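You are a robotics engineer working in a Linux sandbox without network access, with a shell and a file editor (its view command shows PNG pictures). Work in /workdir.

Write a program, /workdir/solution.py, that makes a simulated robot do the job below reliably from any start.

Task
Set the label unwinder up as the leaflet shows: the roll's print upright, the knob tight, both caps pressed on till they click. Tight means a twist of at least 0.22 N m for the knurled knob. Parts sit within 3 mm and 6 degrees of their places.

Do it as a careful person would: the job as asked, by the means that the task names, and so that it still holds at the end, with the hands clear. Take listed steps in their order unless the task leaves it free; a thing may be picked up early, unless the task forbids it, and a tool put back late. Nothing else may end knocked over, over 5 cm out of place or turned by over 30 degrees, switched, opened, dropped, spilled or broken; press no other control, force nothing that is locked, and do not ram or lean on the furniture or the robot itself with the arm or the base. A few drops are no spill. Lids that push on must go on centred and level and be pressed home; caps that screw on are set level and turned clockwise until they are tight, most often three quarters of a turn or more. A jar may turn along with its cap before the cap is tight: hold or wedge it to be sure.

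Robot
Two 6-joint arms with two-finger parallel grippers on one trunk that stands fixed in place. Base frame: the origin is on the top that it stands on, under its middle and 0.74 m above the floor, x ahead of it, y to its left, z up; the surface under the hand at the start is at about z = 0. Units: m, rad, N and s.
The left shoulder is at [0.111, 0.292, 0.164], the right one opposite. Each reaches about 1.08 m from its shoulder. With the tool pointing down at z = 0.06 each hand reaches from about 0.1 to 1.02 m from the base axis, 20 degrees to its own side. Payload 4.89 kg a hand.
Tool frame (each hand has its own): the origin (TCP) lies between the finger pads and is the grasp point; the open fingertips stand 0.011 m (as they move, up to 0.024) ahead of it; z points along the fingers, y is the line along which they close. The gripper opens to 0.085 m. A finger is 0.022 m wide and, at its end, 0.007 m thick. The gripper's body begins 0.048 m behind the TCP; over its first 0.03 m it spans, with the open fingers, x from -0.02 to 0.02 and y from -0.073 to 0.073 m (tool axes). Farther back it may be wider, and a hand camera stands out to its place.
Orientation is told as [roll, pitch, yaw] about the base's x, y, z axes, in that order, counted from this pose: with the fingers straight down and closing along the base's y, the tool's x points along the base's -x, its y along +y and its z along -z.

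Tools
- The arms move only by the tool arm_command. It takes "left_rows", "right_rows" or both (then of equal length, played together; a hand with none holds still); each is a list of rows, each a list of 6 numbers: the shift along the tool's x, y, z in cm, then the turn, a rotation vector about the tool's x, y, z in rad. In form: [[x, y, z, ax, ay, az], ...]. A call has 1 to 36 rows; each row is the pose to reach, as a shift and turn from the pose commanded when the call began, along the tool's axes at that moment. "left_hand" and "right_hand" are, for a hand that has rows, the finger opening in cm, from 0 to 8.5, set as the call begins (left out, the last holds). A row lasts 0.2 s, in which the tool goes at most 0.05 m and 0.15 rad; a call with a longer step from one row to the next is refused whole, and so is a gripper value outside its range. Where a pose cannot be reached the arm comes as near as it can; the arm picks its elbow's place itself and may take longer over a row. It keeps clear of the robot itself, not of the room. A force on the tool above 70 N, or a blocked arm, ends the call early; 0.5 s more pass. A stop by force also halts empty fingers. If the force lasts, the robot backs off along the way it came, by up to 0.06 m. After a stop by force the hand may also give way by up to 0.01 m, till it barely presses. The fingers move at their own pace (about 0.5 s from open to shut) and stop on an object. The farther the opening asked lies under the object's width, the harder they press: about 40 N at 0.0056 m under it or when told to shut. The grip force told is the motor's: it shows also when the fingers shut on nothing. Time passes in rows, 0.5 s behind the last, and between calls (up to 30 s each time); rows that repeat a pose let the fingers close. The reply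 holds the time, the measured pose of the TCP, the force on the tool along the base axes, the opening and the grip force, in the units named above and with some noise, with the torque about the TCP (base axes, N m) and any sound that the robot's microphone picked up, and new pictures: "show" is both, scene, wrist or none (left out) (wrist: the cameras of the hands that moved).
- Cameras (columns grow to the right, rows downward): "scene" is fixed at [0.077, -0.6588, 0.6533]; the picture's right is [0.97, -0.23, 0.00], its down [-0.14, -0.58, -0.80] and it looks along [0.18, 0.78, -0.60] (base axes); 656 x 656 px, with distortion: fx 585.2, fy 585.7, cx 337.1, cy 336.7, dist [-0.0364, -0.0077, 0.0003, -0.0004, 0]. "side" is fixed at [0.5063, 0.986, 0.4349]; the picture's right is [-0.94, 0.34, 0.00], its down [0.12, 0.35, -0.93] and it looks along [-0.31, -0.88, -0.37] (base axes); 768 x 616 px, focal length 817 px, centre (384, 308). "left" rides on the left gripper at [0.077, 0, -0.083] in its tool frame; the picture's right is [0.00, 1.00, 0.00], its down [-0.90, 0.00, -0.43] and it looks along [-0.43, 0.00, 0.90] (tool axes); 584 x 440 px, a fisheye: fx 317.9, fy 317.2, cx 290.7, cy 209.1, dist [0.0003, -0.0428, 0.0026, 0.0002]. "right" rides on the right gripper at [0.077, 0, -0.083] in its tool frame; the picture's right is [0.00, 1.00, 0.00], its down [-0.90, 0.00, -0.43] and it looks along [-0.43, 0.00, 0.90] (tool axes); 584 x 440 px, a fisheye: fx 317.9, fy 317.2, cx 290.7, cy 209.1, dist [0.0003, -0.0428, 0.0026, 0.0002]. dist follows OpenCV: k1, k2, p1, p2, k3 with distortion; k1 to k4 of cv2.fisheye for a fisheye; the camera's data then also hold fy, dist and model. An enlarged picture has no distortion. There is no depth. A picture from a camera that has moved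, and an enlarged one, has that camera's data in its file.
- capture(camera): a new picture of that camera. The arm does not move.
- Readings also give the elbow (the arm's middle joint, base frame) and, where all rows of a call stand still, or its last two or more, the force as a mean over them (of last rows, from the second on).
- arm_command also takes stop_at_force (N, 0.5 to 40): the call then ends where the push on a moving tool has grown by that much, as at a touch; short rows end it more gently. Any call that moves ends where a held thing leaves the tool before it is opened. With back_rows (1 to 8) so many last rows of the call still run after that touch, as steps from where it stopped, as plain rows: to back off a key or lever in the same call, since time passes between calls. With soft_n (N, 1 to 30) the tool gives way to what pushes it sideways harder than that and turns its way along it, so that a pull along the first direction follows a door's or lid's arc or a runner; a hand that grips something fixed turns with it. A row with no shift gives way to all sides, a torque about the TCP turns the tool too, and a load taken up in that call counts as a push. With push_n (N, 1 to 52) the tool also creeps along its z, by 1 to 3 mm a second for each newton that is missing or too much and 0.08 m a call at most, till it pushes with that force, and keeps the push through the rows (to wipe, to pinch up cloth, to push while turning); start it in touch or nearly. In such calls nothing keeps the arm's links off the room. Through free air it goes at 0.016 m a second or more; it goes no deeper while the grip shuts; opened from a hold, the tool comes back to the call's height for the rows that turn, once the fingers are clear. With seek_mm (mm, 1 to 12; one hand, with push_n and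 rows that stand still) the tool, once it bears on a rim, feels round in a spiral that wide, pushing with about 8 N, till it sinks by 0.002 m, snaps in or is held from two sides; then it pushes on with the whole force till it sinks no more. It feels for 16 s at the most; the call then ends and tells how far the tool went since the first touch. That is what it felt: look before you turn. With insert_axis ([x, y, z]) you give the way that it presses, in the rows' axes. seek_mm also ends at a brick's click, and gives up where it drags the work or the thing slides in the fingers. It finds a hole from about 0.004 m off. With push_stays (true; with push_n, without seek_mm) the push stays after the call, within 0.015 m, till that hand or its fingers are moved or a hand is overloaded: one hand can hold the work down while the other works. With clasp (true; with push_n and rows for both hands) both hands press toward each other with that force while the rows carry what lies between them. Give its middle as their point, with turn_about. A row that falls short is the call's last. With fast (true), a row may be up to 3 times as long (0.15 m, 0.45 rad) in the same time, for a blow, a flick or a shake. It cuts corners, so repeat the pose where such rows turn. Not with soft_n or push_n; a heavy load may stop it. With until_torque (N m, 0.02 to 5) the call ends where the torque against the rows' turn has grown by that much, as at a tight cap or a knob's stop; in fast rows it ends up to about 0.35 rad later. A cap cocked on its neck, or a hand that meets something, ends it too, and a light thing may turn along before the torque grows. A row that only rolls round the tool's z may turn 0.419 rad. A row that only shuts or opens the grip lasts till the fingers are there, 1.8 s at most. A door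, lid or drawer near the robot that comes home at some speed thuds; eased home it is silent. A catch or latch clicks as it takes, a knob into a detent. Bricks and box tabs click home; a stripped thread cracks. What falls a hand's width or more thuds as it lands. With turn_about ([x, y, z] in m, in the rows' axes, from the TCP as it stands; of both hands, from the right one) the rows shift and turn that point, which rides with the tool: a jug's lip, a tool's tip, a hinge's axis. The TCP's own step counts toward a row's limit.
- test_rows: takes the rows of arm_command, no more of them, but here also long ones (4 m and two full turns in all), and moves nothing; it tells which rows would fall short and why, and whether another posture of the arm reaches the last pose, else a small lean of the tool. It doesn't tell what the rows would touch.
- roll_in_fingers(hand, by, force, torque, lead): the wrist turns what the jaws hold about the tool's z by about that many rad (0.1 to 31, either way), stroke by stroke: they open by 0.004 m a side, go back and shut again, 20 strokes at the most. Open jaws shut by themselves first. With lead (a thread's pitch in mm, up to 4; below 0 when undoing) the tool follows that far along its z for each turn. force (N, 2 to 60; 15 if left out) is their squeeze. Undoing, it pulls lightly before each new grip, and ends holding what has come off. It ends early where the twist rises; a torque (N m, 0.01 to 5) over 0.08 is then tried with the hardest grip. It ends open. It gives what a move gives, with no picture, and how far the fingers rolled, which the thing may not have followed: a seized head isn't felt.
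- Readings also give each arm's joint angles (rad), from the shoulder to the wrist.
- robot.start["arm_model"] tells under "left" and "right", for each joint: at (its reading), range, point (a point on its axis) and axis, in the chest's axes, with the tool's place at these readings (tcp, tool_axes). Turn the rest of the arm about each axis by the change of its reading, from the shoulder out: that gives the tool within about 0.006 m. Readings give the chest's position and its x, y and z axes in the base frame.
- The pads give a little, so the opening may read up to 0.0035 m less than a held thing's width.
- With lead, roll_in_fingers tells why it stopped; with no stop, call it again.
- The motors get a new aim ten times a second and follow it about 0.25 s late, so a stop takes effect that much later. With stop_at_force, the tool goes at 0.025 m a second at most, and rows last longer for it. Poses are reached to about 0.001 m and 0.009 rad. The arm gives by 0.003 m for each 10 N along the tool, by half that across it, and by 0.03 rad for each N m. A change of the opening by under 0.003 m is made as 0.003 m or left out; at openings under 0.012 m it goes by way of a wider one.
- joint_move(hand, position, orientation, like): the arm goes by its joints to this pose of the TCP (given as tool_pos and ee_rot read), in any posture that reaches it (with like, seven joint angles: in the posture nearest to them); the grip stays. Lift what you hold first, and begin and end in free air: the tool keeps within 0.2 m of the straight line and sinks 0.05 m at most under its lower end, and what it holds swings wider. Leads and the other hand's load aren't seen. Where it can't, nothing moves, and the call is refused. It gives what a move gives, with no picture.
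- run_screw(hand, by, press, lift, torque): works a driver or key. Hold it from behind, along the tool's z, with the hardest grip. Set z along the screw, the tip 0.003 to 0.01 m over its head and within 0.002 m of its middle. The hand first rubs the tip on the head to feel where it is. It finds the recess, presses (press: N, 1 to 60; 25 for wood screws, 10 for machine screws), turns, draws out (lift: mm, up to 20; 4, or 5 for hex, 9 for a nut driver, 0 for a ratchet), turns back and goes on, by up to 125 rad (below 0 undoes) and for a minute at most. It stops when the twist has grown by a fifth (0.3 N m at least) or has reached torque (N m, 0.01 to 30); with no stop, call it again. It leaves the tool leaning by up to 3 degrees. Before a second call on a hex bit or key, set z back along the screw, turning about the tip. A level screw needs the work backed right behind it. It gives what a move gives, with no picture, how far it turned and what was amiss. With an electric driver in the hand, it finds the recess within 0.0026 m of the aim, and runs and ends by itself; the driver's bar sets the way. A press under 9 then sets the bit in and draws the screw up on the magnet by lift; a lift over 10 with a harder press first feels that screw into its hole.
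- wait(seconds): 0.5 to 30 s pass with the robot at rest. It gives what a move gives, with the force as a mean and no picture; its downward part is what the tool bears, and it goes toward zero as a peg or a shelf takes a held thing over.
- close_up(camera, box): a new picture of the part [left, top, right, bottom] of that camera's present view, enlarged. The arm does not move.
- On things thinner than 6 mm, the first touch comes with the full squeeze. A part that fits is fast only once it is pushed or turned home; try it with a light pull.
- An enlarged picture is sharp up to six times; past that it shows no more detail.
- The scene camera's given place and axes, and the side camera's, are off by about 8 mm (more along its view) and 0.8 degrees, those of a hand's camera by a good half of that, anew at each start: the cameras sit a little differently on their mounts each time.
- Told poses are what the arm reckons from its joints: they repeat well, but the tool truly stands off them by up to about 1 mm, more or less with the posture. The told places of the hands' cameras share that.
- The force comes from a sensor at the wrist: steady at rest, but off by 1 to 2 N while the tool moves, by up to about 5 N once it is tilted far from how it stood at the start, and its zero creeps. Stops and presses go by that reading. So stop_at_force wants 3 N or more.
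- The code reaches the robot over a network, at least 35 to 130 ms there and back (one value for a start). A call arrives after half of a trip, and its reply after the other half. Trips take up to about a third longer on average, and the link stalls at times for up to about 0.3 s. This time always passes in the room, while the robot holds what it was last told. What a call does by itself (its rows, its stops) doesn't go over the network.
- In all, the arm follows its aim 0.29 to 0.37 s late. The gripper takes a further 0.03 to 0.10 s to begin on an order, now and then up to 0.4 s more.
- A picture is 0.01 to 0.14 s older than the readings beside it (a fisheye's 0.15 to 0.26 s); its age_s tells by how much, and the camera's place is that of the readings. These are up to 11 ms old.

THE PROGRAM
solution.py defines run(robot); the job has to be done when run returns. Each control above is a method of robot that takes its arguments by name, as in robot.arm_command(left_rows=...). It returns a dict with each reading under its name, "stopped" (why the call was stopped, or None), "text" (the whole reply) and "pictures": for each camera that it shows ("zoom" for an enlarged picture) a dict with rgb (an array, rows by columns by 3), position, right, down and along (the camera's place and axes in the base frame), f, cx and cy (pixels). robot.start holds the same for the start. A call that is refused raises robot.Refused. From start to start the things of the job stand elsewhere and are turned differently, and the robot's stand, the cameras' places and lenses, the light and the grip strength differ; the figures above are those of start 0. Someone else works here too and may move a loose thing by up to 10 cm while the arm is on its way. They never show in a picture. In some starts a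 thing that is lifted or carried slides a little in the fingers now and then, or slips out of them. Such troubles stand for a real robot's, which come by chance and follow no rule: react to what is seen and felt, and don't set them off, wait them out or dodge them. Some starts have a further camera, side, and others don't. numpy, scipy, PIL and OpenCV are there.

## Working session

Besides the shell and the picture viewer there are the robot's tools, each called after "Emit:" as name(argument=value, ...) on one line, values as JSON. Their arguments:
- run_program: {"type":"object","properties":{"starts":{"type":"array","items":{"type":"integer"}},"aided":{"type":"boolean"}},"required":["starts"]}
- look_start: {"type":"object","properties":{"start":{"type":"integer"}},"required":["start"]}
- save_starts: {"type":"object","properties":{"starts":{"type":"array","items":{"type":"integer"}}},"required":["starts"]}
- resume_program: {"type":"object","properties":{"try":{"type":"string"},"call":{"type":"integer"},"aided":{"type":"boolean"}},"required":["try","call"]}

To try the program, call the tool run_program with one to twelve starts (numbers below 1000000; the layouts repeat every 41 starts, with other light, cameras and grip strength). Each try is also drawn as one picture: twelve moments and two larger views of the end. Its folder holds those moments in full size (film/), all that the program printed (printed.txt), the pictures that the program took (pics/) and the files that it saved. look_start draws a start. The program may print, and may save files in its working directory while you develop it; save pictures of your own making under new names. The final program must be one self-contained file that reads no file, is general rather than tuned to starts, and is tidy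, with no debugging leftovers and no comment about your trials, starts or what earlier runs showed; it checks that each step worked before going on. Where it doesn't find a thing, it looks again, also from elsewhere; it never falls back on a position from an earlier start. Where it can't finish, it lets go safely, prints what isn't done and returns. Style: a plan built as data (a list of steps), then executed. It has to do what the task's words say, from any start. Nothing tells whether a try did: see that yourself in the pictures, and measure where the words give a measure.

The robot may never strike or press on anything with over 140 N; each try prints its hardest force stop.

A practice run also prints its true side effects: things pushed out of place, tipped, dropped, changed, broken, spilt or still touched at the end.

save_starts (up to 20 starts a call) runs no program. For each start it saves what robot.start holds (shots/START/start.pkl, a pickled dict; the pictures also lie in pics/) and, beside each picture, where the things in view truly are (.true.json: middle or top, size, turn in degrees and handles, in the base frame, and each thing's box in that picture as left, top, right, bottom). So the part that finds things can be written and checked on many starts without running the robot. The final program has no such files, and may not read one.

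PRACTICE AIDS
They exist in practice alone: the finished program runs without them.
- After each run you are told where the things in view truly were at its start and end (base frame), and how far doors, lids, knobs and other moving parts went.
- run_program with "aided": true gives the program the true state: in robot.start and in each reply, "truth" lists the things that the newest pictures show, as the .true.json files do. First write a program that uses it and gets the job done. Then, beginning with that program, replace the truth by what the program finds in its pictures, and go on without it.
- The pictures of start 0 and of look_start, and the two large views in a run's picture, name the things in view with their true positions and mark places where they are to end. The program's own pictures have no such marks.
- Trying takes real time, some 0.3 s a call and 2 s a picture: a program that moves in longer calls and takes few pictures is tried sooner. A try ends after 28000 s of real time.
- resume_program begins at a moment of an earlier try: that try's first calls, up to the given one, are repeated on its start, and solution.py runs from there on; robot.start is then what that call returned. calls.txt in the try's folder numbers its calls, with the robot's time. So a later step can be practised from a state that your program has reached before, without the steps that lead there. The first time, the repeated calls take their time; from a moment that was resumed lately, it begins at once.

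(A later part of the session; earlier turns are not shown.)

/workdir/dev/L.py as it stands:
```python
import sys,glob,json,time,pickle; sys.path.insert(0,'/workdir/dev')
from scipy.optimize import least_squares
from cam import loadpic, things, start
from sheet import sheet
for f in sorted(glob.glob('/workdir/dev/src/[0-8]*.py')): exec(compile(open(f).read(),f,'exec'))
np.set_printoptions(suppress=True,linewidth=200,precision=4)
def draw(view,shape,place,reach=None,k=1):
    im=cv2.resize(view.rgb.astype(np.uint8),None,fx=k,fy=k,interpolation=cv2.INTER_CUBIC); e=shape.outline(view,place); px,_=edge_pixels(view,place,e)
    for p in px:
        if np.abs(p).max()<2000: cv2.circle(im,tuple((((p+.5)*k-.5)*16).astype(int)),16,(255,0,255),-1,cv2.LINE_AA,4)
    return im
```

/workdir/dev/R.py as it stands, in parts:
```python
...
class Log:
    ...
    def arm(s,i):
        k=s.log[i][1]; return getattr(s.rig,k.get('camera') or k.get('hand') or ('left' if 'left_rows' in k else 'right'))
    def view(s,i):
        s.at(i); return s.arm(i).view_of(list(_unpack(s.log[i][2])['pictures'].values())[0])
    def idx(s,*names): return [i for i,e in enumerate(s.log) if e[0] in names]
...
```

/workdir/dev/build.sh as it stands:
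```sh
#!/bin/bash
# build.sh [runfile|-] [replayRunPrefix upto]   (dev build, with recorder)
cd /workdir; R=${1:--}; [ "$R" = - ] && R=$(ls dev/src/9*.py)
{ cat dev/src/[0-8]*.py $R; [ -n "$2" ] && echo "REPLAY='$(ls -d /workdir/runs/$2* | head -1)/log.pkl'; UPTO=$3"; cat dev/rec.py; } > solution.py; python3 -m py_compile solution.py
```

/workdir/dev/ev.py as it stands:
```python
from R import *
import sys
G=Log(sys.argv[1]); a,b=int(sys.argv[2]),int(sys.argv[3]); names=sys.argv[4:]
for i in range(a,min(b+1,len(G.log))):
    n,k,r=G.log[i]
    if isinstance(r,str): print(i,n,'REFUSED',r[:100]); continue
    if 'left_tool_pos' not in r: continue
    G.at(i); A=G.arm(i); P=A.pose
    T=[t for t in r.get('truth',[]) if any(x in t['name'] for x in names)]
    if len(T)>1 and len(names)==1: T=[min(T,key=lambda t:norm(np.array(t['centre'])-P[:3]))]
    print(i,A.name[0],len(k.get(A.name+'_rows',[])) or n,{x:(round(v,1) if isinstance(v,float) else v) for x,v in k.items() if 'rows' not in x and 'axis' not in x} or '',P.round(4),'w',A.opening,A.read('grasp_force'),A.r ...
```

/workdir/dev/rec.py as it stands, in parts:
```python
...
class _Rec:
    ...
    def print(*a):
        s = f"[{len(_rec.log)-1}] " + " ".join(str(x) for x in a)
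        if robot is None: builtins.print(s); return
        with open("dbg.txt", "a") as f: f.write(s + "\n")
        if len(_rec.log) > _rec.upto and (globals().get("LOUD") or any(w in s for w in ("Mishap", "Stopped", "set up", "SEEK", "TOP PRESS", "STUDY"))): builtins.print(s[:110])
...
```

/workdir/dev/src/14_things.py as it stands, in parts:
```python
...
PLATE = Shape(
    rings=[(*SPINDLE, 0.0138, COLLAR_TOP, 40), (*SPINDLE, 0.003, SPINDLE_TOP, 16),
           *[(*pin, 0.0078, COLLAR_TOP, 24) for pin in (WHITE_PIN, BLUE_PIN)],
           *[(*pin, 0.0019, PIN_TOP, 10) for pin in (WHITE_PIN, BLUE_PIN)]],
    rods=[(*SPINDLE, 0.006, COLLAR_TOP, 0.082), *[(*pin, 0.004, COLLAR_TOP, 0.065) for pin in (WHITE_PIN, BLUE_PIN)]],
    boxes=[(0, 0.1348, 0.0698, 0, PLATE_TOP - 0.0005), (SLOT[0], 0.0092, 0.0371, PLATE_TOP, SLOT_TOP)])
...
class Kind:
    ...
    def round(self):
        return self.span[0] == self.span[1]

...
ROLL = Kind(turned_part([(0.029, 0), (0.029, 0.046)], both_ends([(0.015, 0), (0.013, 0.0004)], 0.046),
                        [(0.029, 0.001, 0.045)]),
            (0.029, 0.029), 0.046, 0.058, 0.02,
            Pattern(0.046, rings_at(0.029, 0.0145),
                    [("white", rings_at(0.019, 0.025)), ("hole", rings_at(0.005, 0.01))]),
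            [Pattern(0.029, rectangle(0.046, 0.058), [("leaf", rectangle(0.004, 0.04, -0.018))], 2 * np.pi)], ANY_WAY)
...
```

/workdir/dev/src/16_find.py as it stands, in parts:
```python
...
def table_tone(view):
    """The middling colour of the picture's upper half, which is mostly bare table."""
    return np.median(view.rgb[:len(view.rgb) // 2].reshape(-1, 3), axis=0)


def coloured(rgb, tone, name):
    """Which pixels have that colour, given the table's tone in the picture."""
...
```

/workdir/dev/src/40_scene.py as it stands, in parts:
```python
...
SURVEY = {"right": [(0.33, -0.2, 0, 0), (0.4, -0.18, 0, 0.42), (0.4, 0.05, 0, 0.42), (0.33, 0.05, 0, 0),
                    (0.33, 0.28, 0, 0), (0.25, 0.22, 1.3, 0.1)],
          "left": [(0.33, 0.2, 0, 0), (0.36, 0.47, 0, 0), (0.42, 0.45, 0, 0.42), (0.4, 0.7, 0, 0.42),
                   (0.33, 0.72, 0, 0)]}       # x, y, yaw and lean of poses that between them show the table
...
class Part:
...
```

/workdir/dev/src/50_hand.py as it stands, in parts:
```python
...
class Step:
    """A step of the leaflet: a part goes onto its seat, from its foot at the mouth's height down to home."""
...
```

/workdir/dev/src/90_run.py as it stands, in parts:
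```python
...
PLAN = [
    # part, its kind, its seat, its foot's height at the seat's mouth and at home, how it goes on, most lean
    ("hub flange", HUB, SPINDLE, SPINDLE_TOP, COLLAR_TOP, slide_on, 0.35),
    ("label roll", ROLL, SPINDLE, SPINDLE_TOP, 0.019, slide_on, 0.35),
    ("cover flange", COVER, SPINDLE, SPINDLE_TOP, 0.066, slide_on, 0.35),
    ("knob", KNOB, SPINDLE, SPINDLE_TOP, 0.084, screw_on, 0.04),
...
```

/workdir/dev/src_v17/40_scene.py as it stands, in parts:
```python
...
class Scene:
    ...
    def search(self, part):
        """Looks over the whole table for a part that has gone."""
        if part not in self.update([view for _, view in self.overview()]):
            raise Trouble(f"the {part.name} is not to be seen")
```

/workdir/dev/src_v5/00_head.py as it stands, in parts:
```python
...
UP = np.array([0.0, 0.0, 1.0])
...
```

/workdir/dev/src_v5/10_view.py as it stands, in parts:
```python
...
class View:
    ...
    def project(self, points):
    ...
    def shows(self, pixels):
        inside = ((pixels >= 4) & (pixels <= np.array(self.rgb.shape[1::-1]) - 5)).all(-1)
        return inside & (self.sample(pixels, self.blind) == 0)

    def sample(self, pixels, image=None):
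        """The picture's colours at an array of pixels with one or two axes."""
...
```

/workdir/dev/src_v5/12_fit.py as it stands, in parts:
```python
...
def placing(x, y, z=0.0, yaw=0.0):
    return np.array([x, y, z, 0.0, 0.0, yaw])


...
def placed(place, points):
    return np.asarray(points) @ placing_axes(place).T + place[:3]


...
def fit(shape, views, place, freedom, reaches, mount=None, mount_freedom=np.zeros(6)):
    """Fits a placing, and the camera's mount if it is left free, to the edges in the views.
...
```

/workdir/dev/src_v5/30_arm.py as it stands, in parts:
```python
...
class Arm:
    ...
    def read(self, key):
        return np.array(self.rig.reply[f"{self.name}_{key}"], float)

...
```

View /workdir/dev/o.png

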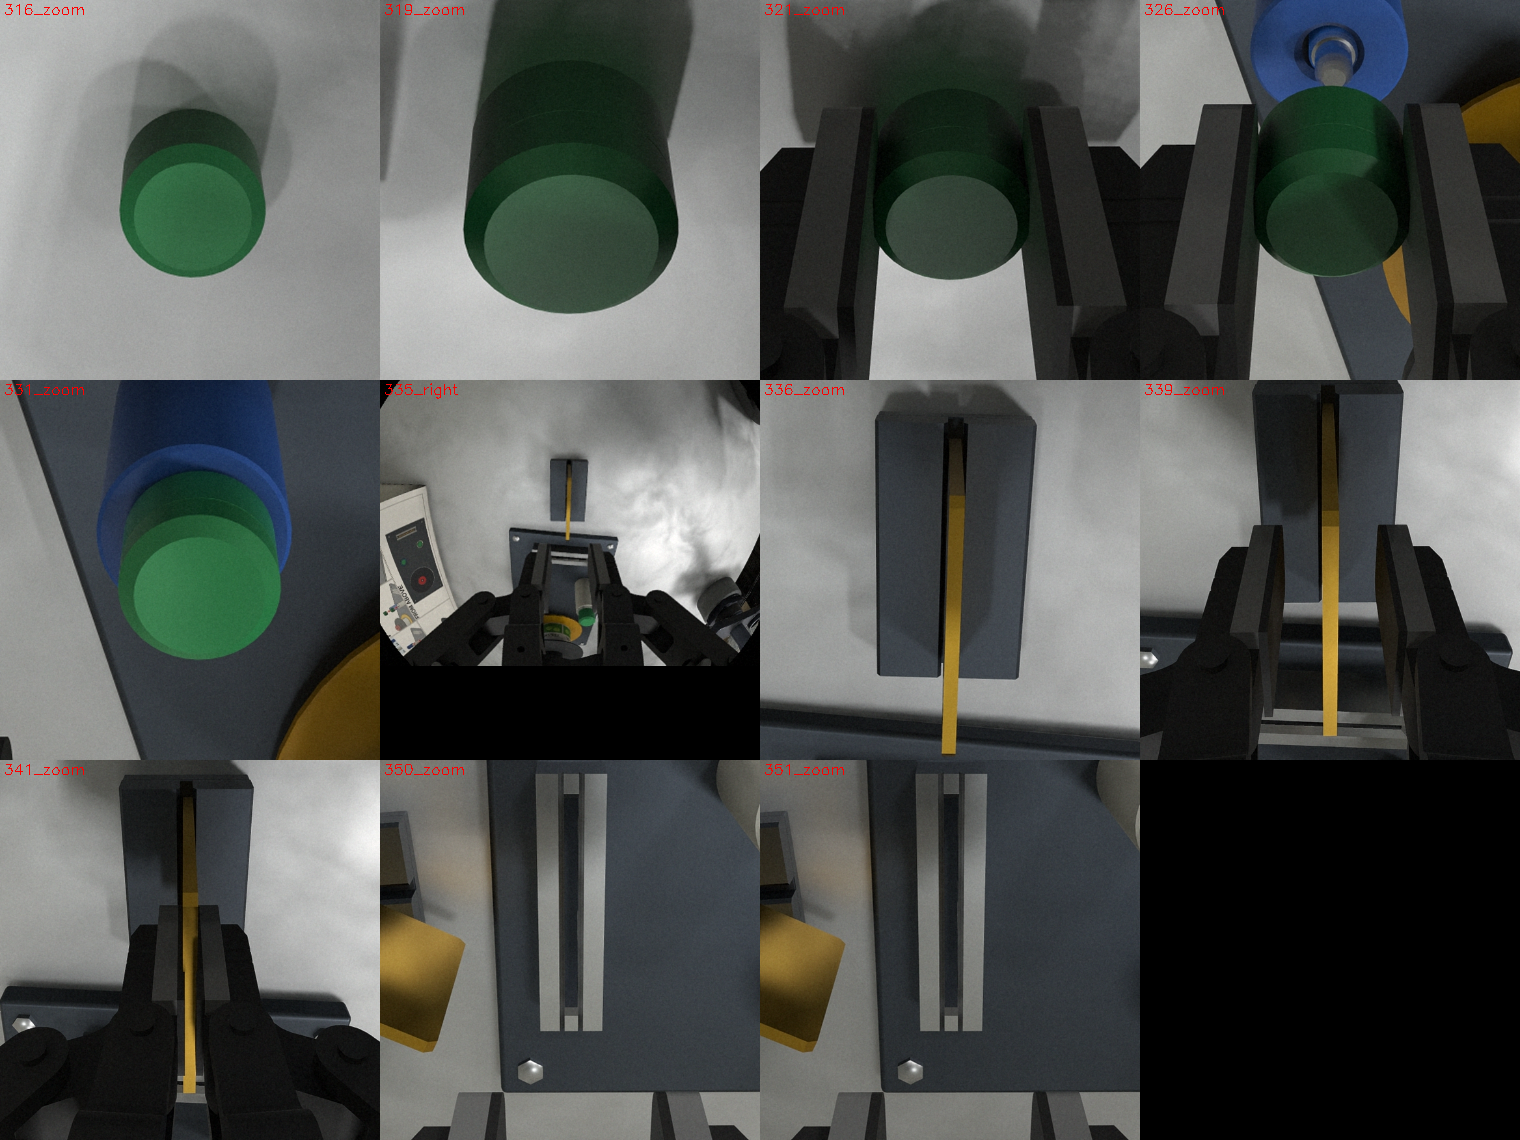

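View /workdir/runs/032_start364/film.png

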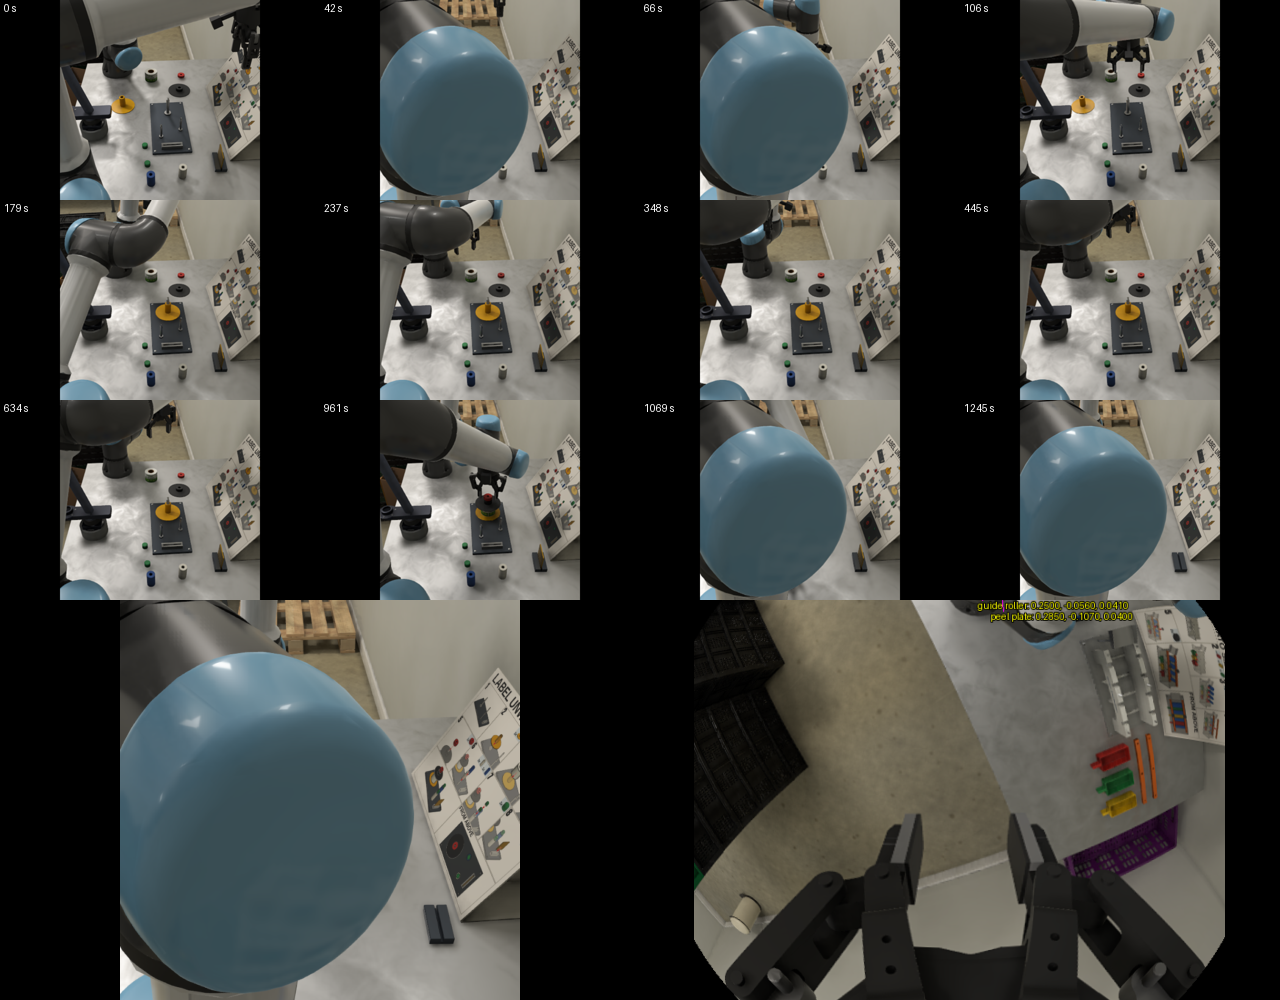

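```bash
cd /workdir/dev; cat > col.py <<'EOF'
from R import *
exec(open('/workdir/dev/src/90_run.py').read())
import re
from multiprocessing import Pool
def one(run):
    G=Log(run); L=open(G.dir+'/dbg.txt').read().split('\n'); out=[]
    n=int(re.search(r'\[(\d+)\] SURVEY',L[0]).group(1)); tones={}
    for i in G.idx('capture'):
        if i<=n: tones.setdefault(G.arm(i).name,[]).append(table_tone(G.view(i)))
    steps={name:Step(Part(name,kind),*rest) for name,kind,*rest in PLAN}; cur=None
    for l in L:
        m=re.match(r"\[\d+\] ([a-z' ]+) (left|right) \[",l)
        if m and m.group(1) in steps: cur=steps[m.group(1)]
        m=re.match(r'\[(\d+)\] +at seat \[([^\]]*)\] ([\d.]+)',l)
        if m:
            i=int(m.group(1)); A=G.arm(i); v=G.view(i); kind=cur.part.kind
            place=cur.place(A)+np.array(m.group(2).split(),float)/1000
            colour,points=kind.standing.patches[0]
            px=v.project(placed(place,points[:,:3]+kind.standing.level*UP))
            c=coloured(v.sample(px[None]),np.median(tones[A.name],0),colour)[0][v.shows(px)]
            out.append((cur.part.name,run,i,float(m.group(3)),round(float(c.mean()),2),len(c)))
    return out
if __name__=='__main__':
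    runs=[os.path.basename(d) for p in ('025','028','031','029','030') for d in sorted(glob.glob(f'/workdir/runs/{p}_*'))]
    with Pool(2) as P: res=sum(P.map(one,runs),[])
    for name,*_ in PLAN:
        r=[x for x in res if x[0]==name]
        print(name,len(r),'lowest colour',[x[1:] for x in sorted(r,key=lambda x:x[4])[:5]],'lowest met',[x[3:5] for x in sorted(r,key=lambda x:x[3])[:8]])
EOF
time python3 col.py
```

```text
hub flange 44 lowest colour [('029_start120', 124, 0.09, 0.0, 64), ('030_start120', 92, 0.07, 0.0, 64), ('030_start121', 93, 0.07, 0.0, 64), ('031_start131', 96, 0.07, 0.03, 64), ('030_start125', 92, 0.1, 0.23, 64)] lowest met [(0.07, 0.03), (0.07, 0.25), (0.07, 0.0), (0.07, 0.0), (0.07, 0.28), (0.08, 0.92), (0.09, 0.0), (0.1, 0.38)]
label roll 38 lowest colour [('030_start124', 199, 0.12, 0.02, 64), ('030_start121', 275, 0.1, 0.03, 64), ('030_start125', 201, 0.18, 0.06, 64), ('030_start125', 244, 0.67, 0.98, 64), ('025_start101', 110, 0.79, 1.0, 64)] lowest met [(0.1, 0.03), (0.12, 0.02), (0.18, 0.06), (0.67, 0.98), (0.7, 1.0), (0.72, 1.0), (0.72, 1.0), (0.73, 1.0)]
cover flange 38 lowest colour [('030_start121', 425, 0.15, 0.41, 64), ('030_start124', 318, 0.13, 0.5, 64), ('030_start125', 303, 0.13, 0.5, 64), ('025_start101', 129, 0.56, 1.0, 63), ('025_start82', 128, 0.51, 1.0, 64)] lowest met [(0.13, 0.5), (0.13, 0.5), (0.15, 0.41), (0.4, 1.0), (0.45, 1.0), (0.46, 1.0), (0.46, 1.0), (0.47, 1.0)]
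knob 37 lowest colour [('030_start121', 488, 0.17, 0.0, 64), ('030_start124', 382, 0.17, 0.0, 64), ('030_start125', 366, 0.14, 0.0, 64), ('025_start101', 153, 0.65, 1.0, 64), ('025_start82', 171, 0.7, 1.0, 64)] lowest met [(0.14, 0.0), (0.17, 0.0), (0.17, 0.0), (0.57, 1.0), (0.65, 1.0), (0.65, 1.0), (0.66, 1.0), (0.67, 1.0)]
white roller 32 lowest colour [('025_start101', 172, 0.9, 1.0, 32), ('025_start82', 190, 0.88, 1.0, 32), ('025_start83', 172, 0.87, 1.0, 32), ('025_start84', 338, 0.93, 1.0, 32), ('025_start88', 172, 0.85, 1.0, 32)] lowest met [(0.85, 1.0), (0.87, 1.0), (0.87, 1.0), (0.87, 1.0), (0.88, 1.0), (0.88, 1.0), (0.88, 1.0), (0.88, 1.0)]
blue roller 32 lowest colour [('025_start101', 191, 0.89, 1.0, 32), ('025_start82', 209, 0.95, 1.0, 32), ('025_start83', 191, 0.9, 1.0, 32), ('025_start84', 357, 0.91, 1.0, 32), ('025_start88', 192, 0.89, 1.0, 32)] lowest met [(0.87, 1.0), (0.87, 1.0), (0.87, 1.0), (0.89, 1.0), (0.89, 1.0), (0.89, 1.0), (0.89, 1.0), (0.89, 1.0)]
white roller's cap 32 lowest colour [('025_start101', 210, 0.85, 1.0, 64), ('025_start82', 228, 0.91, 1.0, 64), ('025_start83', 210, 0.81, 1.0, 64), ('025_start84', 376, 0.92, 1.0, 64), ('025_start88', 211, 0.83, 1.0, 64)] lowest met [(0.7, 1.0), (0.75, 1.0), (0.79, 1.0), (0.79, 1.0), (0.81, 1.0), (0.81, 1.0), (0.81, 1.0), (0.81, 1.0)]
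blue roller's cap 33 lowest colour [('025_start88', 236, 0.14, 0.0, 64), ('025_start101', 229, 0.78, 1.0, 64), ('025_start82', 247, 0.81, 1.0, 64), ('025_start83', 229, 0.91, 1.0, 64), ('025_start84', 395, 0.78, 1.0, 64)] lowest met [(0.14, 0.0), (0.72, 1.0), (0.73, 1.0), (0.78, 1.0), (0.78, 1.0), (0.79, 1.0), (0.79, 1.0), (0.8, 1.0)]
peel plate 32 lowest colour [('025_start101', 253, 0.8, 1.0, 24), ('025_start82', 266, 1.0, 1.0, 24), ('025_start83', 248, 1.0, 1.0, 24), ('025_start84', 414, 0.63, 1.0, 24), ('025_start88', 297, 0.88, 1.0, 24)] lowest met [(0.63, 1.0), (0.63, 1.0), (0.75, 1.0), (0.8, 1.0), (0.85, 1.0), (0.87, 1.0), (0.88, 1.0), (0.88, 1.0)]
real	0m5.678s
user	0m9.442s
sys	0m0.907s
```

```bash
cd /workdir/dev; sed -e "s/out.append((cur.part.name,run,i,float(m.group(3)),round(float(c.mean()),2),len(c)))/hsv=np.median(cv2.cvtColor((v.sample(px[None])\/np.median(tones[A.name],0)).astype(np.float32),cv2.COLOR_RGB2HSV)[0][v.shows(px)],0)\n            if float(m.group(3))>.3: out.append((cur.part.name,*hsv))/" -e "s/        print(name,len(r).*/        a=np.array([x[1:] for x in r]); print(name,a.min(0),a.max(0))/" col.py > col2.py; python3 col2.py; ./build.sh
```

```text
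hub flange [38.6056  0.6887  1.2134] [41.2069  0.7557  1.7544]
label roll [35.1318  0.0054  1.3397] [253.2413   0.1193   1.7329]
cover flange [191.1807   0.0308   0.3656] [249.0767   0.1512   0.5051]
knob [0.403  0.6342 1.0677] [358.9103   0.7294   1.5399]
white roller [23.7708  0.0058  1.313 ] [342.9114   0.1119   1.8606]
blue roller [220.1767   0.5419   1.0039] [224.9579   0.7419   1.4154]
white roller's cap [139.5619   0.5443   0.816 ] [149.6004   0.6379   1.1062]
blue roller's cap [139.8857   0.5022   0.7978] [149.2747   0.6433   1.2117]
peel plate [40.9476  0.6884  0.9363] [44.0089  0.7843  1.884 ]
```

Emit:
run_program(starts=[40,364], aided=true)

```text
start 40: the program ran to its end; ended at 726 s after 345 calls; force stops 0; side effects: none; picture: runs/033_start40/film.png
truly, at the start (base frame, m): hub flange middle [0.16, 0.209, 0.025], turned 153.0 degrees; basil label roll middle [0.339, 0.42, 0.023], turned -114.0 degrees; cover flange middle [0.457, 0.015, 0.009], turned 98.0 degrees; guide roller middle [0.476, -0.302, 0.025], turned 57.0 degrees; guide roller middle [0.421, -0.22, 0.025], turned -145.0 degrees; peel plate middle [0.336, -0.188, 0.036], turned -86.0 degrees; knurled knob middle [0.407, 0.2, 0.009], turned 162.0 degrees; retaining cap middle [0.086, -0.032, 0.008], turned 37.0 degrees; retaining cap middle [0.472, -0.113, 0.008], turned 1.0 degrees; leaflet middle [0.625, 0.03, 0.133], turned -90.0 degrees; plate stand middle [0.336, -0.188, 0.008], turned -86.0 degrees
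truly, at the end (base frame, m): hub flange middle [0.335, 0.07, 0.041], turned 138.0 degrees; basil label roll middle [0.335, 0.069, 0.042], turned -119.0 degrees; cover flange middle [0.335, 0.069, 0.075], turned 149.0 degrees; guide roller middle [0.375, -0.026, 0.041], turned -171.0 degrees; guide roller middle [0.3, -0.056, 0.041], turned -85.0 degrees; peel plate middle [0.335, -0.107, 0.04], turned 180.0 degrees; knurled knob middle [0.335, 0.07, 0.092], turned 141.0 degrees; retaining cap middle [0.375, -0.025, 0.075], turned -7.0 degrees; retaining cap middle [0.3, -0.055, 0.075], turned 16.0 degrees
[120] Mishap: the right arm was stopped on its way: stopped in row 5 (right hand): the held thing left the too
[146]    STUDY cover flange 4 [0.4572 0.0156 0.0019] [-0.0027  0.0102  1.0709] 0.67
[221] Mishap: the right arm was stopped on its way: stopped in row 7 (right hand): the held thing left the too
[247]    STUDY blue roller 4 [ 0.4756 -0.302   0.0257] [ 0.0012 -0.0016  0.0161] 0.83
[341] The label unwinder is set up.

start 364: the program ran to its end; ended at 1320 s after 550 calls; force stops 0; side effects: none; picture: runs/033_start364/film.png
truly, at the start (base frame, m): hub flange middle [0.1, 0.141, 0.025], turned 55.0 degrees; basil label roll middle [0.228, 0.33, 0.023], turned -45.0 degrees; cover flange middle [0.353, 0.232, 0.009], turned -18.0 degrees; guide roller middle [0.206, -0.24, 0.025], turned 69.0 degrees; guide roller middle [0.308, -0.221, 0.025], turned 142.0 degrees; peel plate middle [0.439, -0.18, 0.036], turned -94.0 degrees; knurled knob middle [0.374, 0.337, 0.009], turned -76.0 degrees; retaining cap middle [0.196, -0.17, 0.008], turned -29.0 degrees; retaining cap middle [0.189, -0.091, 0.008], turned -79.0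 degrees; leaflet middle [0.574, 0.035, 0.133], turned -90.0 degrees; plate stand middle [0.439, -0.18, 0.008], turned -94.0 degrees
truly, at the end (base frame, m): hub flange middle [0.285, 0.069, 0.041], turned 29.0 degrees; basil label roll middle [0.286, 0.068, 0.042], turned 149.0 degrees; cover flange middle [0.285, 0.07, 0.075], turned -19.0 degrees; guide roller middle [0.325, -0.025, 0.041], turned 85.0 degrees; guide roller middle [0.25, -0.055, 0.041], turned -153.0 degrees; peel plate middle [0.285, -0.107, 0.04], turned 0.0 degrees; knurled knob middle [0.285, 0.07, 0.092], turned -98.0 degrees; retaining cap middle [0.325, -0.025, 0.075], turned 31.0 degrees; retaining cap middle [0.25, -0.055, 0.075], turned -124.0 degrees
[90]    SEEK 56.8 stopped in row 3 (right hand): it sank and bears again, or is held from two sides; the comma
[93]    SEEK 34.2 stopped in row 3 (right hand): it sank and bears again, or is held from two sides; the comma
[96]    SEEK 26.7 stopped in row 3 (right hand): it sank and bears again, or is held from two sides; the comma
[96] Mishap: the hub flange does not go on.
[99] Mishap: the right arm was stopped on its way: stopped in row 6 (right hand): the held thing left the tool
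[125]    STUDY hub flange 4 [0.0982 0.0255 0.0019] [-0.0078  0.0021  0.0492] 0.7
[176]    STUDY label roll 4 [0.2282 0.3297 0.0222] [-0.0001 -0.0078 -1.8035] 0.74
[208]    STUDY label roll 4 [0.2281 0.3292 0.0217] [ 0.0008 -0.0083 -1.8058] 0.71
[241]    STUDY label roll 4 [0.2282 0.3296 0.0222] [-0.0057 -0.0082 -1.0175] 0.71
[276]    STUDY label roll 4 [0.228  0.3295 0.0218] [-0.0038 -0.0032 -1.2796] 0.73
[285] Mishap: the fingers do not get round the label roll.
[311]    STUDY label roll 4 [0.2279 0.3292 0.0224] [0.0003 0.0074 0.5416] 0.61
[343]    STUDY label roll 4 [0.2281 0.3296 0.0218] [-0.0068 -0.0083 -1.0239] 0.76
[376]    STUDY label roll 4 [0.2281 0.3294 0.022 ] [-0.0018 -0.0066 -1.7977] 0.72
[460]    SEEK -1.1 None
[546] The label unwinder is set up.
```

```bash
cd /workdir/runs; grep -v traces 033_start364/dbg.txt | cut -c1-150 | head -90; cd ../dev; python3 ev.py 033_start364 74 99 hub
```

```text
[42] SURVEY 11 [ 0.4733  0.0356 -0.      0.      0.      0.0006] [ 0.2799  0.0066 -0.      0.      0.     -1.5715]
[55] CAL left 4 [ 0.2855  0.0052 -1.5713] [ 0.0016 -0.0011 -0.0058 -0.0029 -0.0033 -0.0036] 0.72
[72] CAL right 4 [ 0.286   0.0044 -1.5696] [-0.0037  0.0041 -0.0056 -0.0065  0.0001 -0.004 ] 0.58
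[75] hub flange right [0.102  0.1365 0.0455 0.7854 0.    ] [0.     0.     0.7854]
[77]    measure [0.1012 0.1403 0.7854] 0.48
[80]    measure [0.1009 0.141  0.7854] 0.39
[81]    closed 0.024 28.6
[82]    measure [0.102  0.1397 0.78  ] 0.42
[86]    hold [ -9.6   0.  -13.5] -0.4 20.5 [0.86 0.15] 
[88]    lower True 71.3 None
[89]    hold [-0.2  0.  -0. ] -0.1 0.2 [0.86 0.08] 
[90]    SEEK 56.8 stopped in row 3 (right hand): it sank and bears again, or is held from two sides; the commanded pose is now the measured one
[91]    lower True 56.8 None
[92]    hold [0.5 0.  1.4] 0.1 1.8 [0.86 0.11] 
[93]    SEEK 34.2 stopped in row 3 (right hand): it sank and bears again, or is held from two sides; the commanded pose is now the measured one
[94]    lower True 33.8 None
[95]    hold [-0.2  0.   0.3] 0.1 0.1 [0.86 0.21] 
[96]    SEEK 26.7 stopped in row 3 (right hand): it sank and bears again, or is held from two sides; the commanded pose is now the measured one
[96] Mishap: the hub flange does not go on.
[99] Mishap: the right arm was stopped on its way: stopped in row 6 (right hand): the held thing left the tool; the commanded pose is now the measured
[125]    STUDY hub flange 4 [0.0982 0.0255 0.0019] [-0.0078  0.0021  0.0492] 0.7
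[128] hub flange right [0.0997 0.0272 0.0468 0.8397 0.15  ] [0.     0.     0.8397]
[129]    measure [0.0983 0.0258 0.8397] 0.49
[132]    measure [0.0983 0.0262 0.8397] 0.37
[133]    closed 0.0235 29.0
[134]    measure [0.0988 0.0256 0.8403] 0.36
[138]    hold [ 0.4  0.  -2.1] 0.8 0.8 [0.41 0.79] 
[140]    lower True -0.7 None
[143]    at seat [-0.1 -0.6 -0.6 -2.7 -2.4  0. ] 0.52
[146] label roll right [0.228  0.3277 0.0388 1.0472 0.    ] [0.     0.     1.0472]
[148]    measure [0.2283 0.3295 1.0472] 0.51
[151]    measure [0.2286 0.3299 1.0472] 0.32
[176]    STUDY label roll 4 [0.2282 0.3297 0.0222] [-0.0001 -0.0078 -1.8035] 0.74
[179] label roll right [0.2282 0.3297 0.0388 0.275  0.    ] [0.    0.    0.275]
[180]    measure [0.2279 0.3299 0.275 ] 0.51
[183]    measure [0.2275 0.3298 0.275 ] 0.3
[208]    STUDY label roll 4 [0.2281 0.3292 0.0217] [ 0.0008 -0.0083 -1.8058] 0.71
[212] label roll right [0.2281 0.3292 0.0388 1.6973 0.    ] [0.     0.     1.6973]
[213]    measure [0.2282 0.3296 1.6973] 0.53
[216]    measure [0.2285 0.3299 1.6973] 0.32
[241]    STUDY label roll 4 [0.2282 0.3296 0.0222] [-0.0057 -0.0082 -1.0175] 0.71
[247] label roll right [0.2282 0.3296 0.0388 2.308  0.    ] [0.    0.    2.308]
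[248]    measure [0.2286 0.3299 2.308 ] 0.48
[251]    measure [0.2289 0.3301 2.308 ] 0.29
[276]    STUDY label roll 4 [0.228  0.3295 0.0218] [-0.0038 -0.0032 -1.2796] 0.73
[280] label roll right [0.228  0.3295 0.0388 3.0882 0.    ] [0.     0.     3.0882]
[281]    measure [0.2285 0.33   3.0882] 0.45
[284]    measure [0.2285 0.3306 3.0882] 0.29
[285] Mishap: the fingers do not get round the label roll.
[311]    STUDY label roll 4 [0.2279 0.3292 0.0224] [0.0003 0.0074 0.5416] 0.61
[314] label roll right [ 0.2279  0.3292  0.0388 -1.0736  0.    ] [ 0.      0.     -1.0736]
[315]    measure [ 0.2278  0.3302 -1.0736] 0.43
[318]    measure [ 0.2278  0.3316 -1.0736] 0.33
[343]    STUDY label roll 4 [0.2281 0.3296 0.0218] [-0.0068 -0.0083 -1.0239] 0.76
[346] label roll right [ 0.2281  0.3296  0.0388 -1.712   0.    ] [ 0.     0.    -1.712]
[347]    measure [ 0.2282  0.3304 -1.712 ] 0.47
[350]    measure [ 0.2276  0.3319 -1.712 ] 0.35
[376]    STUDY label roll 4 [0.2281 0.3294 0.022 ] [-0.0018 -0.0066 -1.7977] 0.72
[380] label roll right [0.2281 0.3294 0.0388 3.6898 0.    ] [ 0.      0.     -2.5934]
[381]    measure [ 0.2283  0.3303 -2.5934] 0.51
[384]    measure [ 0.2285  0.3311 -2.5934] 0.37
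[385]    closed 0.0563 29.4
[386]    measure [0.2296 0.3294 3.6942] 0.41
[391]    hold [-0.2 -0.  -0.5] -0.1 0.7 [0.68 0.71] 
[393]    lower True 0.7 None
[396]    at seat [ 0.9 -1.  -0.4 -0.8  0.   0. ] 0.76
[399] cover flange right [0.351  0.229  0.0284 0.7854 0.    ] [0.     0.     0.7854]
[401]    measure [0.3528 0.2316 0.7854] 0.48
[404]    measure [0.3528 0.2319 0.7854] 0.36
[405]    closed 0.0319 29.1
[406]    measure [0.3529 0.2319 0.786 ] 0.43
[410]    hold [-0.4  0.  -4.4] -0.3 3.2 [0.61 0.55] SLID
[412]    lower True 1.2 None
[415]    at seat [  0.2   0.3  -0.    4.1 -21.8   0. ] 0.53
[418] knob right [0.3705 0.3336 0.0258 0.7854 0.    ] [0.     0.     0.7854]
[420]    measure [0.3738 0.3357 0.7854] 0.6
[423]    measure [0.3737 0.3359 0.7854] 0.57
[424]    closed 0.0343 24.0
[425]    measure [0.3744 0.3356 0.785 ] 0.54
[429]    hold [-0.3  0.  -0.1] 0.7 0.2 [0.69 0.69] 
[431]    lower True 1.2 None
[432]    roll 18.326 None 4.6 4.1
[434]    roll 15.708 None 1.4 2.3
[436]    roll 3.805 the twist at the wrist rose to the torque asked for 0.7 1.6
[439]    twist stopped in row 8 (right hand): the torque grew by the amount asked; the commanded pose is now the measured one -0.11698499998750056 [-0
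[442]    at seat [ -0.2  -0.4   0.9 -20.7 -23.4   0. ] 0.73
[445] white roller right [ 0.309  -0.2237  0.0434  0.2618  0.    ] [0.     0.     0.2618]
[447]    measure [ 0.3095 -0.2216  0.2618] 0.72
[450]    measure [ 0.3102 -0.2212  0.2618] 0.76
[451]    closed 0.0255 28.9
75 r 20  [0.1014 0.1362 0.1305 0.789  0.    ] w 0.0451 0.0 [ 0.7  0.4 -0.1]   ([0.1, 0.141, 0.025], 0)
78 r 4  [ 0.102   0.1404  0.1305  0.789  -0.002 ] w 0.0451 0.0 [ 0.7  0.2 -0.2]   ([0.1, 0.141, 0.025], 0)
79 r 19 {'stop_at_force': 5} [0.1007 0.1401 0.0449 0.78   0.    ] w 0.0451 0.1 [ 0.7  0.4 -0.1]   ([0.1, 0.141, 0.025], 0)
81 r 2 {'right_hand': 1.7} [0.1007 0.1398 0.0451 0.78   0.007 ] w 0.024 28.6 [ 0.4  0.5 -0.2]   ([0.101, 0.139, 0.025], 0)
83 r 7  [0.1006 0.1394 0.1307 0.781  0.    ] w 0.0235 28.7 [ 0.4  0.3 -0.6]   ([0.101, 0.139, 0.09], 1)
85 r 9  [0.2853 0.0689 0.1579 0.786  0.012 ] w 0.024 28.7 [-0.6 -0.7 -0.4]   ([0.272, 0.058, 0.123], 53)
87 r 4  [0.2859 0.0684 0.1471 0.784  0.01  ] w 0.024 28.8 [ 0.2  0.2 -0.6]   ([0.273, 0.058, 0.112], 53)
88 r 19 {'stop_at_force': 8} [0.2857 0.0687 0.1324 0.784  0.004 ] w 0.024 28.9 [ 0.2  0.  -0.2] the force on the tool changed by as   ([0.273, 0.057, 0.098], 55)
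90 r 3 {'push_n': 10, 'seek_mm': 4} [0.2713 0.0712 0.1179 0.789  0.004 ] w 0.0235 28.2 [-0.4  0.1  0.5] it sank and bears again, or is held   ([0.257, 0.058, 0.086], 63)
91 r 14 {'stop_at_force': 8} [0.2714 0.0713 0.1179 0.789  0.004 ] w 0.0235 28.1 [0.2 0.4 1. ] the force on the tool changed by as   ([0.257, 0.058, 0.086], 63)
93 r 3 {'push_n': 10, 'seek_mm': 4} [0.2711 0.0659 0.0953 0.7636 0.022 ] w 0.0235 28.1 [0.6 0.  0.4] it sank and bears again, or is held   ([0.257, 0.051, 0.065], 65)
94 r 9 {'stop_at_force': 8} [0.2712 0.0659 0.0949 0.7632 0.021 ] w 0.0235 28.6 [ 0.6  0.4 -0.5] the force on the tool changed by as   ([0.257, 0.052, 0.065], 68)
96 r 3 {'push_n': 10, 'seek_mm': 4} [0.2706 0.0626 0.0878 0.7025 0.05  ] w 0.0235 28.2 [1.  0.1 0.5] it sank and bears again, or is held   ([0.254, 0.048, 0.062], 79)
97 r 6  [0.2701 0.0625 0.1609 0.7022 0.047 ] w 0.0235 28.5 [ 0.7 -0.1 -0.8]   ([0.254, 0.048, 0.135], 79)
99 r 9  [0.1664 0.0687 0.1406 0.2199 0.014 ] w 0.0172 0.0 [ 0.6  0.3 -0.1] the held thing left the tool; the co thud ([0.097, 0.026, 0.025], 0)
```

```bash
cd /workdir/dev; cat > c1.py <<'EOF'
from R import *
G=Log('033_start364'); A=G.rig.right
idx=[i for i in G.idx('close_up') if 55<i<=72]; views=[G.view(i) for i in idx]
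print(A.plate,A.mount)
ims=[cv2.resize(draw(v,PLATE,A.plate),(640,int(640*v.rgb.shape[0]/v.rgb.shape[1]))) for v in views]
for i in (151,148):
    v=G.view(i); ims.append(draw(v,ROLL.shape,placing(.2283,.3297)))
o=np.zeros((1300,1950,3),np.uint8)
for k,im in enumerate(ims):
    im=im[:650,:650]; o[650*(k//3):650*(k//3)+im.shape[0],650*(k%3):650*(k%3)+im.shape[1]]=im
cv2.imwrite('o.png',o[...,::-1])
plate,mount=A.plate,A.mount
for it in range(4):
    plate,mount,met=fit(PLATE,views,plate,[0.02,0.02,0,0,0,0.03],[0.003,0.002,0.001,0.0007,0.0005],mount,[0.006,0.006,0.008,0.01,0.01,0.01]); print(plate[[0,1,5]],mount,met)
for dz in (-.004,-.002,.002,.004):
  for dx in (-.002,0,.002):
    plate,mount,met=fit(PLATE,views,A.plate,[0.02,0.02,0,0,0,0.03],[0.002,0.001,0.001,0.0007,0.0005],A.mount+[0,dx,dz,0,0,0],[0.006,0.006,0.008,0.01,0.01,0.01]); print(dz,dx,plate[[0,1,5]],mount,round(met,2))
print(G.log[0][2]['pictures']['right'].keys(), {k:v for k,v in G.log[0][2]['pictures']['right'].items() if k!='rgb'})
EOF
python3 c1.py; grep -h CAL ../runs/0{25,28,31,33}*/dbg.txt | awk '{print $NF}' | sort | uniq -c | tr '\n' ' '
```

```text
[ 0.286   0.0044  0.      0.      0.     -1.5696] [-0.0037  0.0041 -0.0056 -0.0065  0.0001 -0.004 ]
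[ 0.286   0.0044 -1.5696] [-0.0037  0.0041 -0.0056 -0.0065  0.0001 -0.004 ] 0.585423197492163
[ 0.286   0.0044 -1.5696] [-0.0037  0.0041 -0.0056 -0.0065  0.0001 -0.004 ] 0.585423197492163
[ 0.286   0.0044 -1.5696] [-0.0037  0.0041 -0.0056 -0.0065  0.0001 -0.004 ] 0.585423197492163
[ 0.286   0.0044 -1.5696] [-0.0037  0.0041 -0.0056 -0.0065  0.0001 -0.004 ] 0.585423197492163
-0.004 -0.002 [ 0.286   0.0044 -1.5696] [-0.0038  0.004  -0.0056 -0.0067  0.0003 -0.0039] 0.59
-0.004 0 [ 0.286   0.0044 -1.5696] [-0.0038  0.004  -0.0056 -0.0067  0.0003 -0.0039] 0.59
-0.004 0.002 [ 0.286   0.0044 -1.5696] [-0.0038  0.004  -0.0056 -0.0067  0.0003 -0.0039] 0.59
-0.002 -0.002 [ 0.286   0.0044 -1.5696] [-0.0038  0.004  -0.0056 -0.0067  0.0003 -0.0039] 0.59
-0.002 0 [ 0.286   0.0044 -1.5696] [-0.0038  0.004  -0.0056 -0.0067  0.0003 -0.0039] 0.59
-0.002 0.002 [ 0.286   0.0044 -1.5696] [-0.0038  0.004  -0.0056 -0.0067  0.0003 -0.0039] 0.59
0.002 -0.002 [ 0.286   0.0044 -1.5696] [-0.0038  0.004  -0.0056 -0.0067  0.0003 -0.0039] 0.59
0.002 0 [ 0.286   0.0044 -1.5696] [-0.0038  0.004  -0.0056 -0.0067  0.0003 -0.0039] 0.59
0.002 0.002 [ 0.286   0.0044 -1.5696] [-0.0038  0.004  -0.0056 -0.0067  0.0003 -0.0039] 0.59
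0.004 -0.002 [ 0.286   0.0044 -1.5696] [-0.0038  0.004  -0.0056 -0.0067  0.0003 -0.0039] 0.59
0.004 0 [ 0.286   0.0044 -1.5696] [-0.0038  0.004  -0.0056 -0.0067  0.0003 -0.0039] 0.59
0.004 0.002 [ 0.286   0.0044 -1.5696] [-0.0038  0.004  -0.0056 -0.0067  0.0003 -0.0039] 0.59
dict_keys(['position', 'right', 'down', 'along', 'f', 'cx', 'cy', 'fy', 'dist', 'model', 'age_s', 'rgb']) {'position': array([ 0.3879, -0.1006,  0.4521]), 'right': array([ 0.005 ,  1.    , -0.0045]), 'down': array([ 0.904 , -0.0025,  0.4275]), 'along': array([ 0.4275, -0.0063, -0.904 ]), 'f': 317.9, 'cx': 290.7, 'cy': 209.1, 'fy': 317.2, 'dist': array([ 0.0003, -0.0428,  0.0026,  0.0002]), 'model': 'fisheye', 'age_s': 0.259}
      1 0.56       1 0.57       3 0.58       3 0.59       4 0.62       2 0.63       4 0.64       4 0.65       4 0.66       2 0.67       4 0.68       6 0.69       1 0.7       6 0.71       4 0.72       8 0.73       4 0.74       2 0.75       1 0.76       1 0.77       2 0.78       1 0.8 
```

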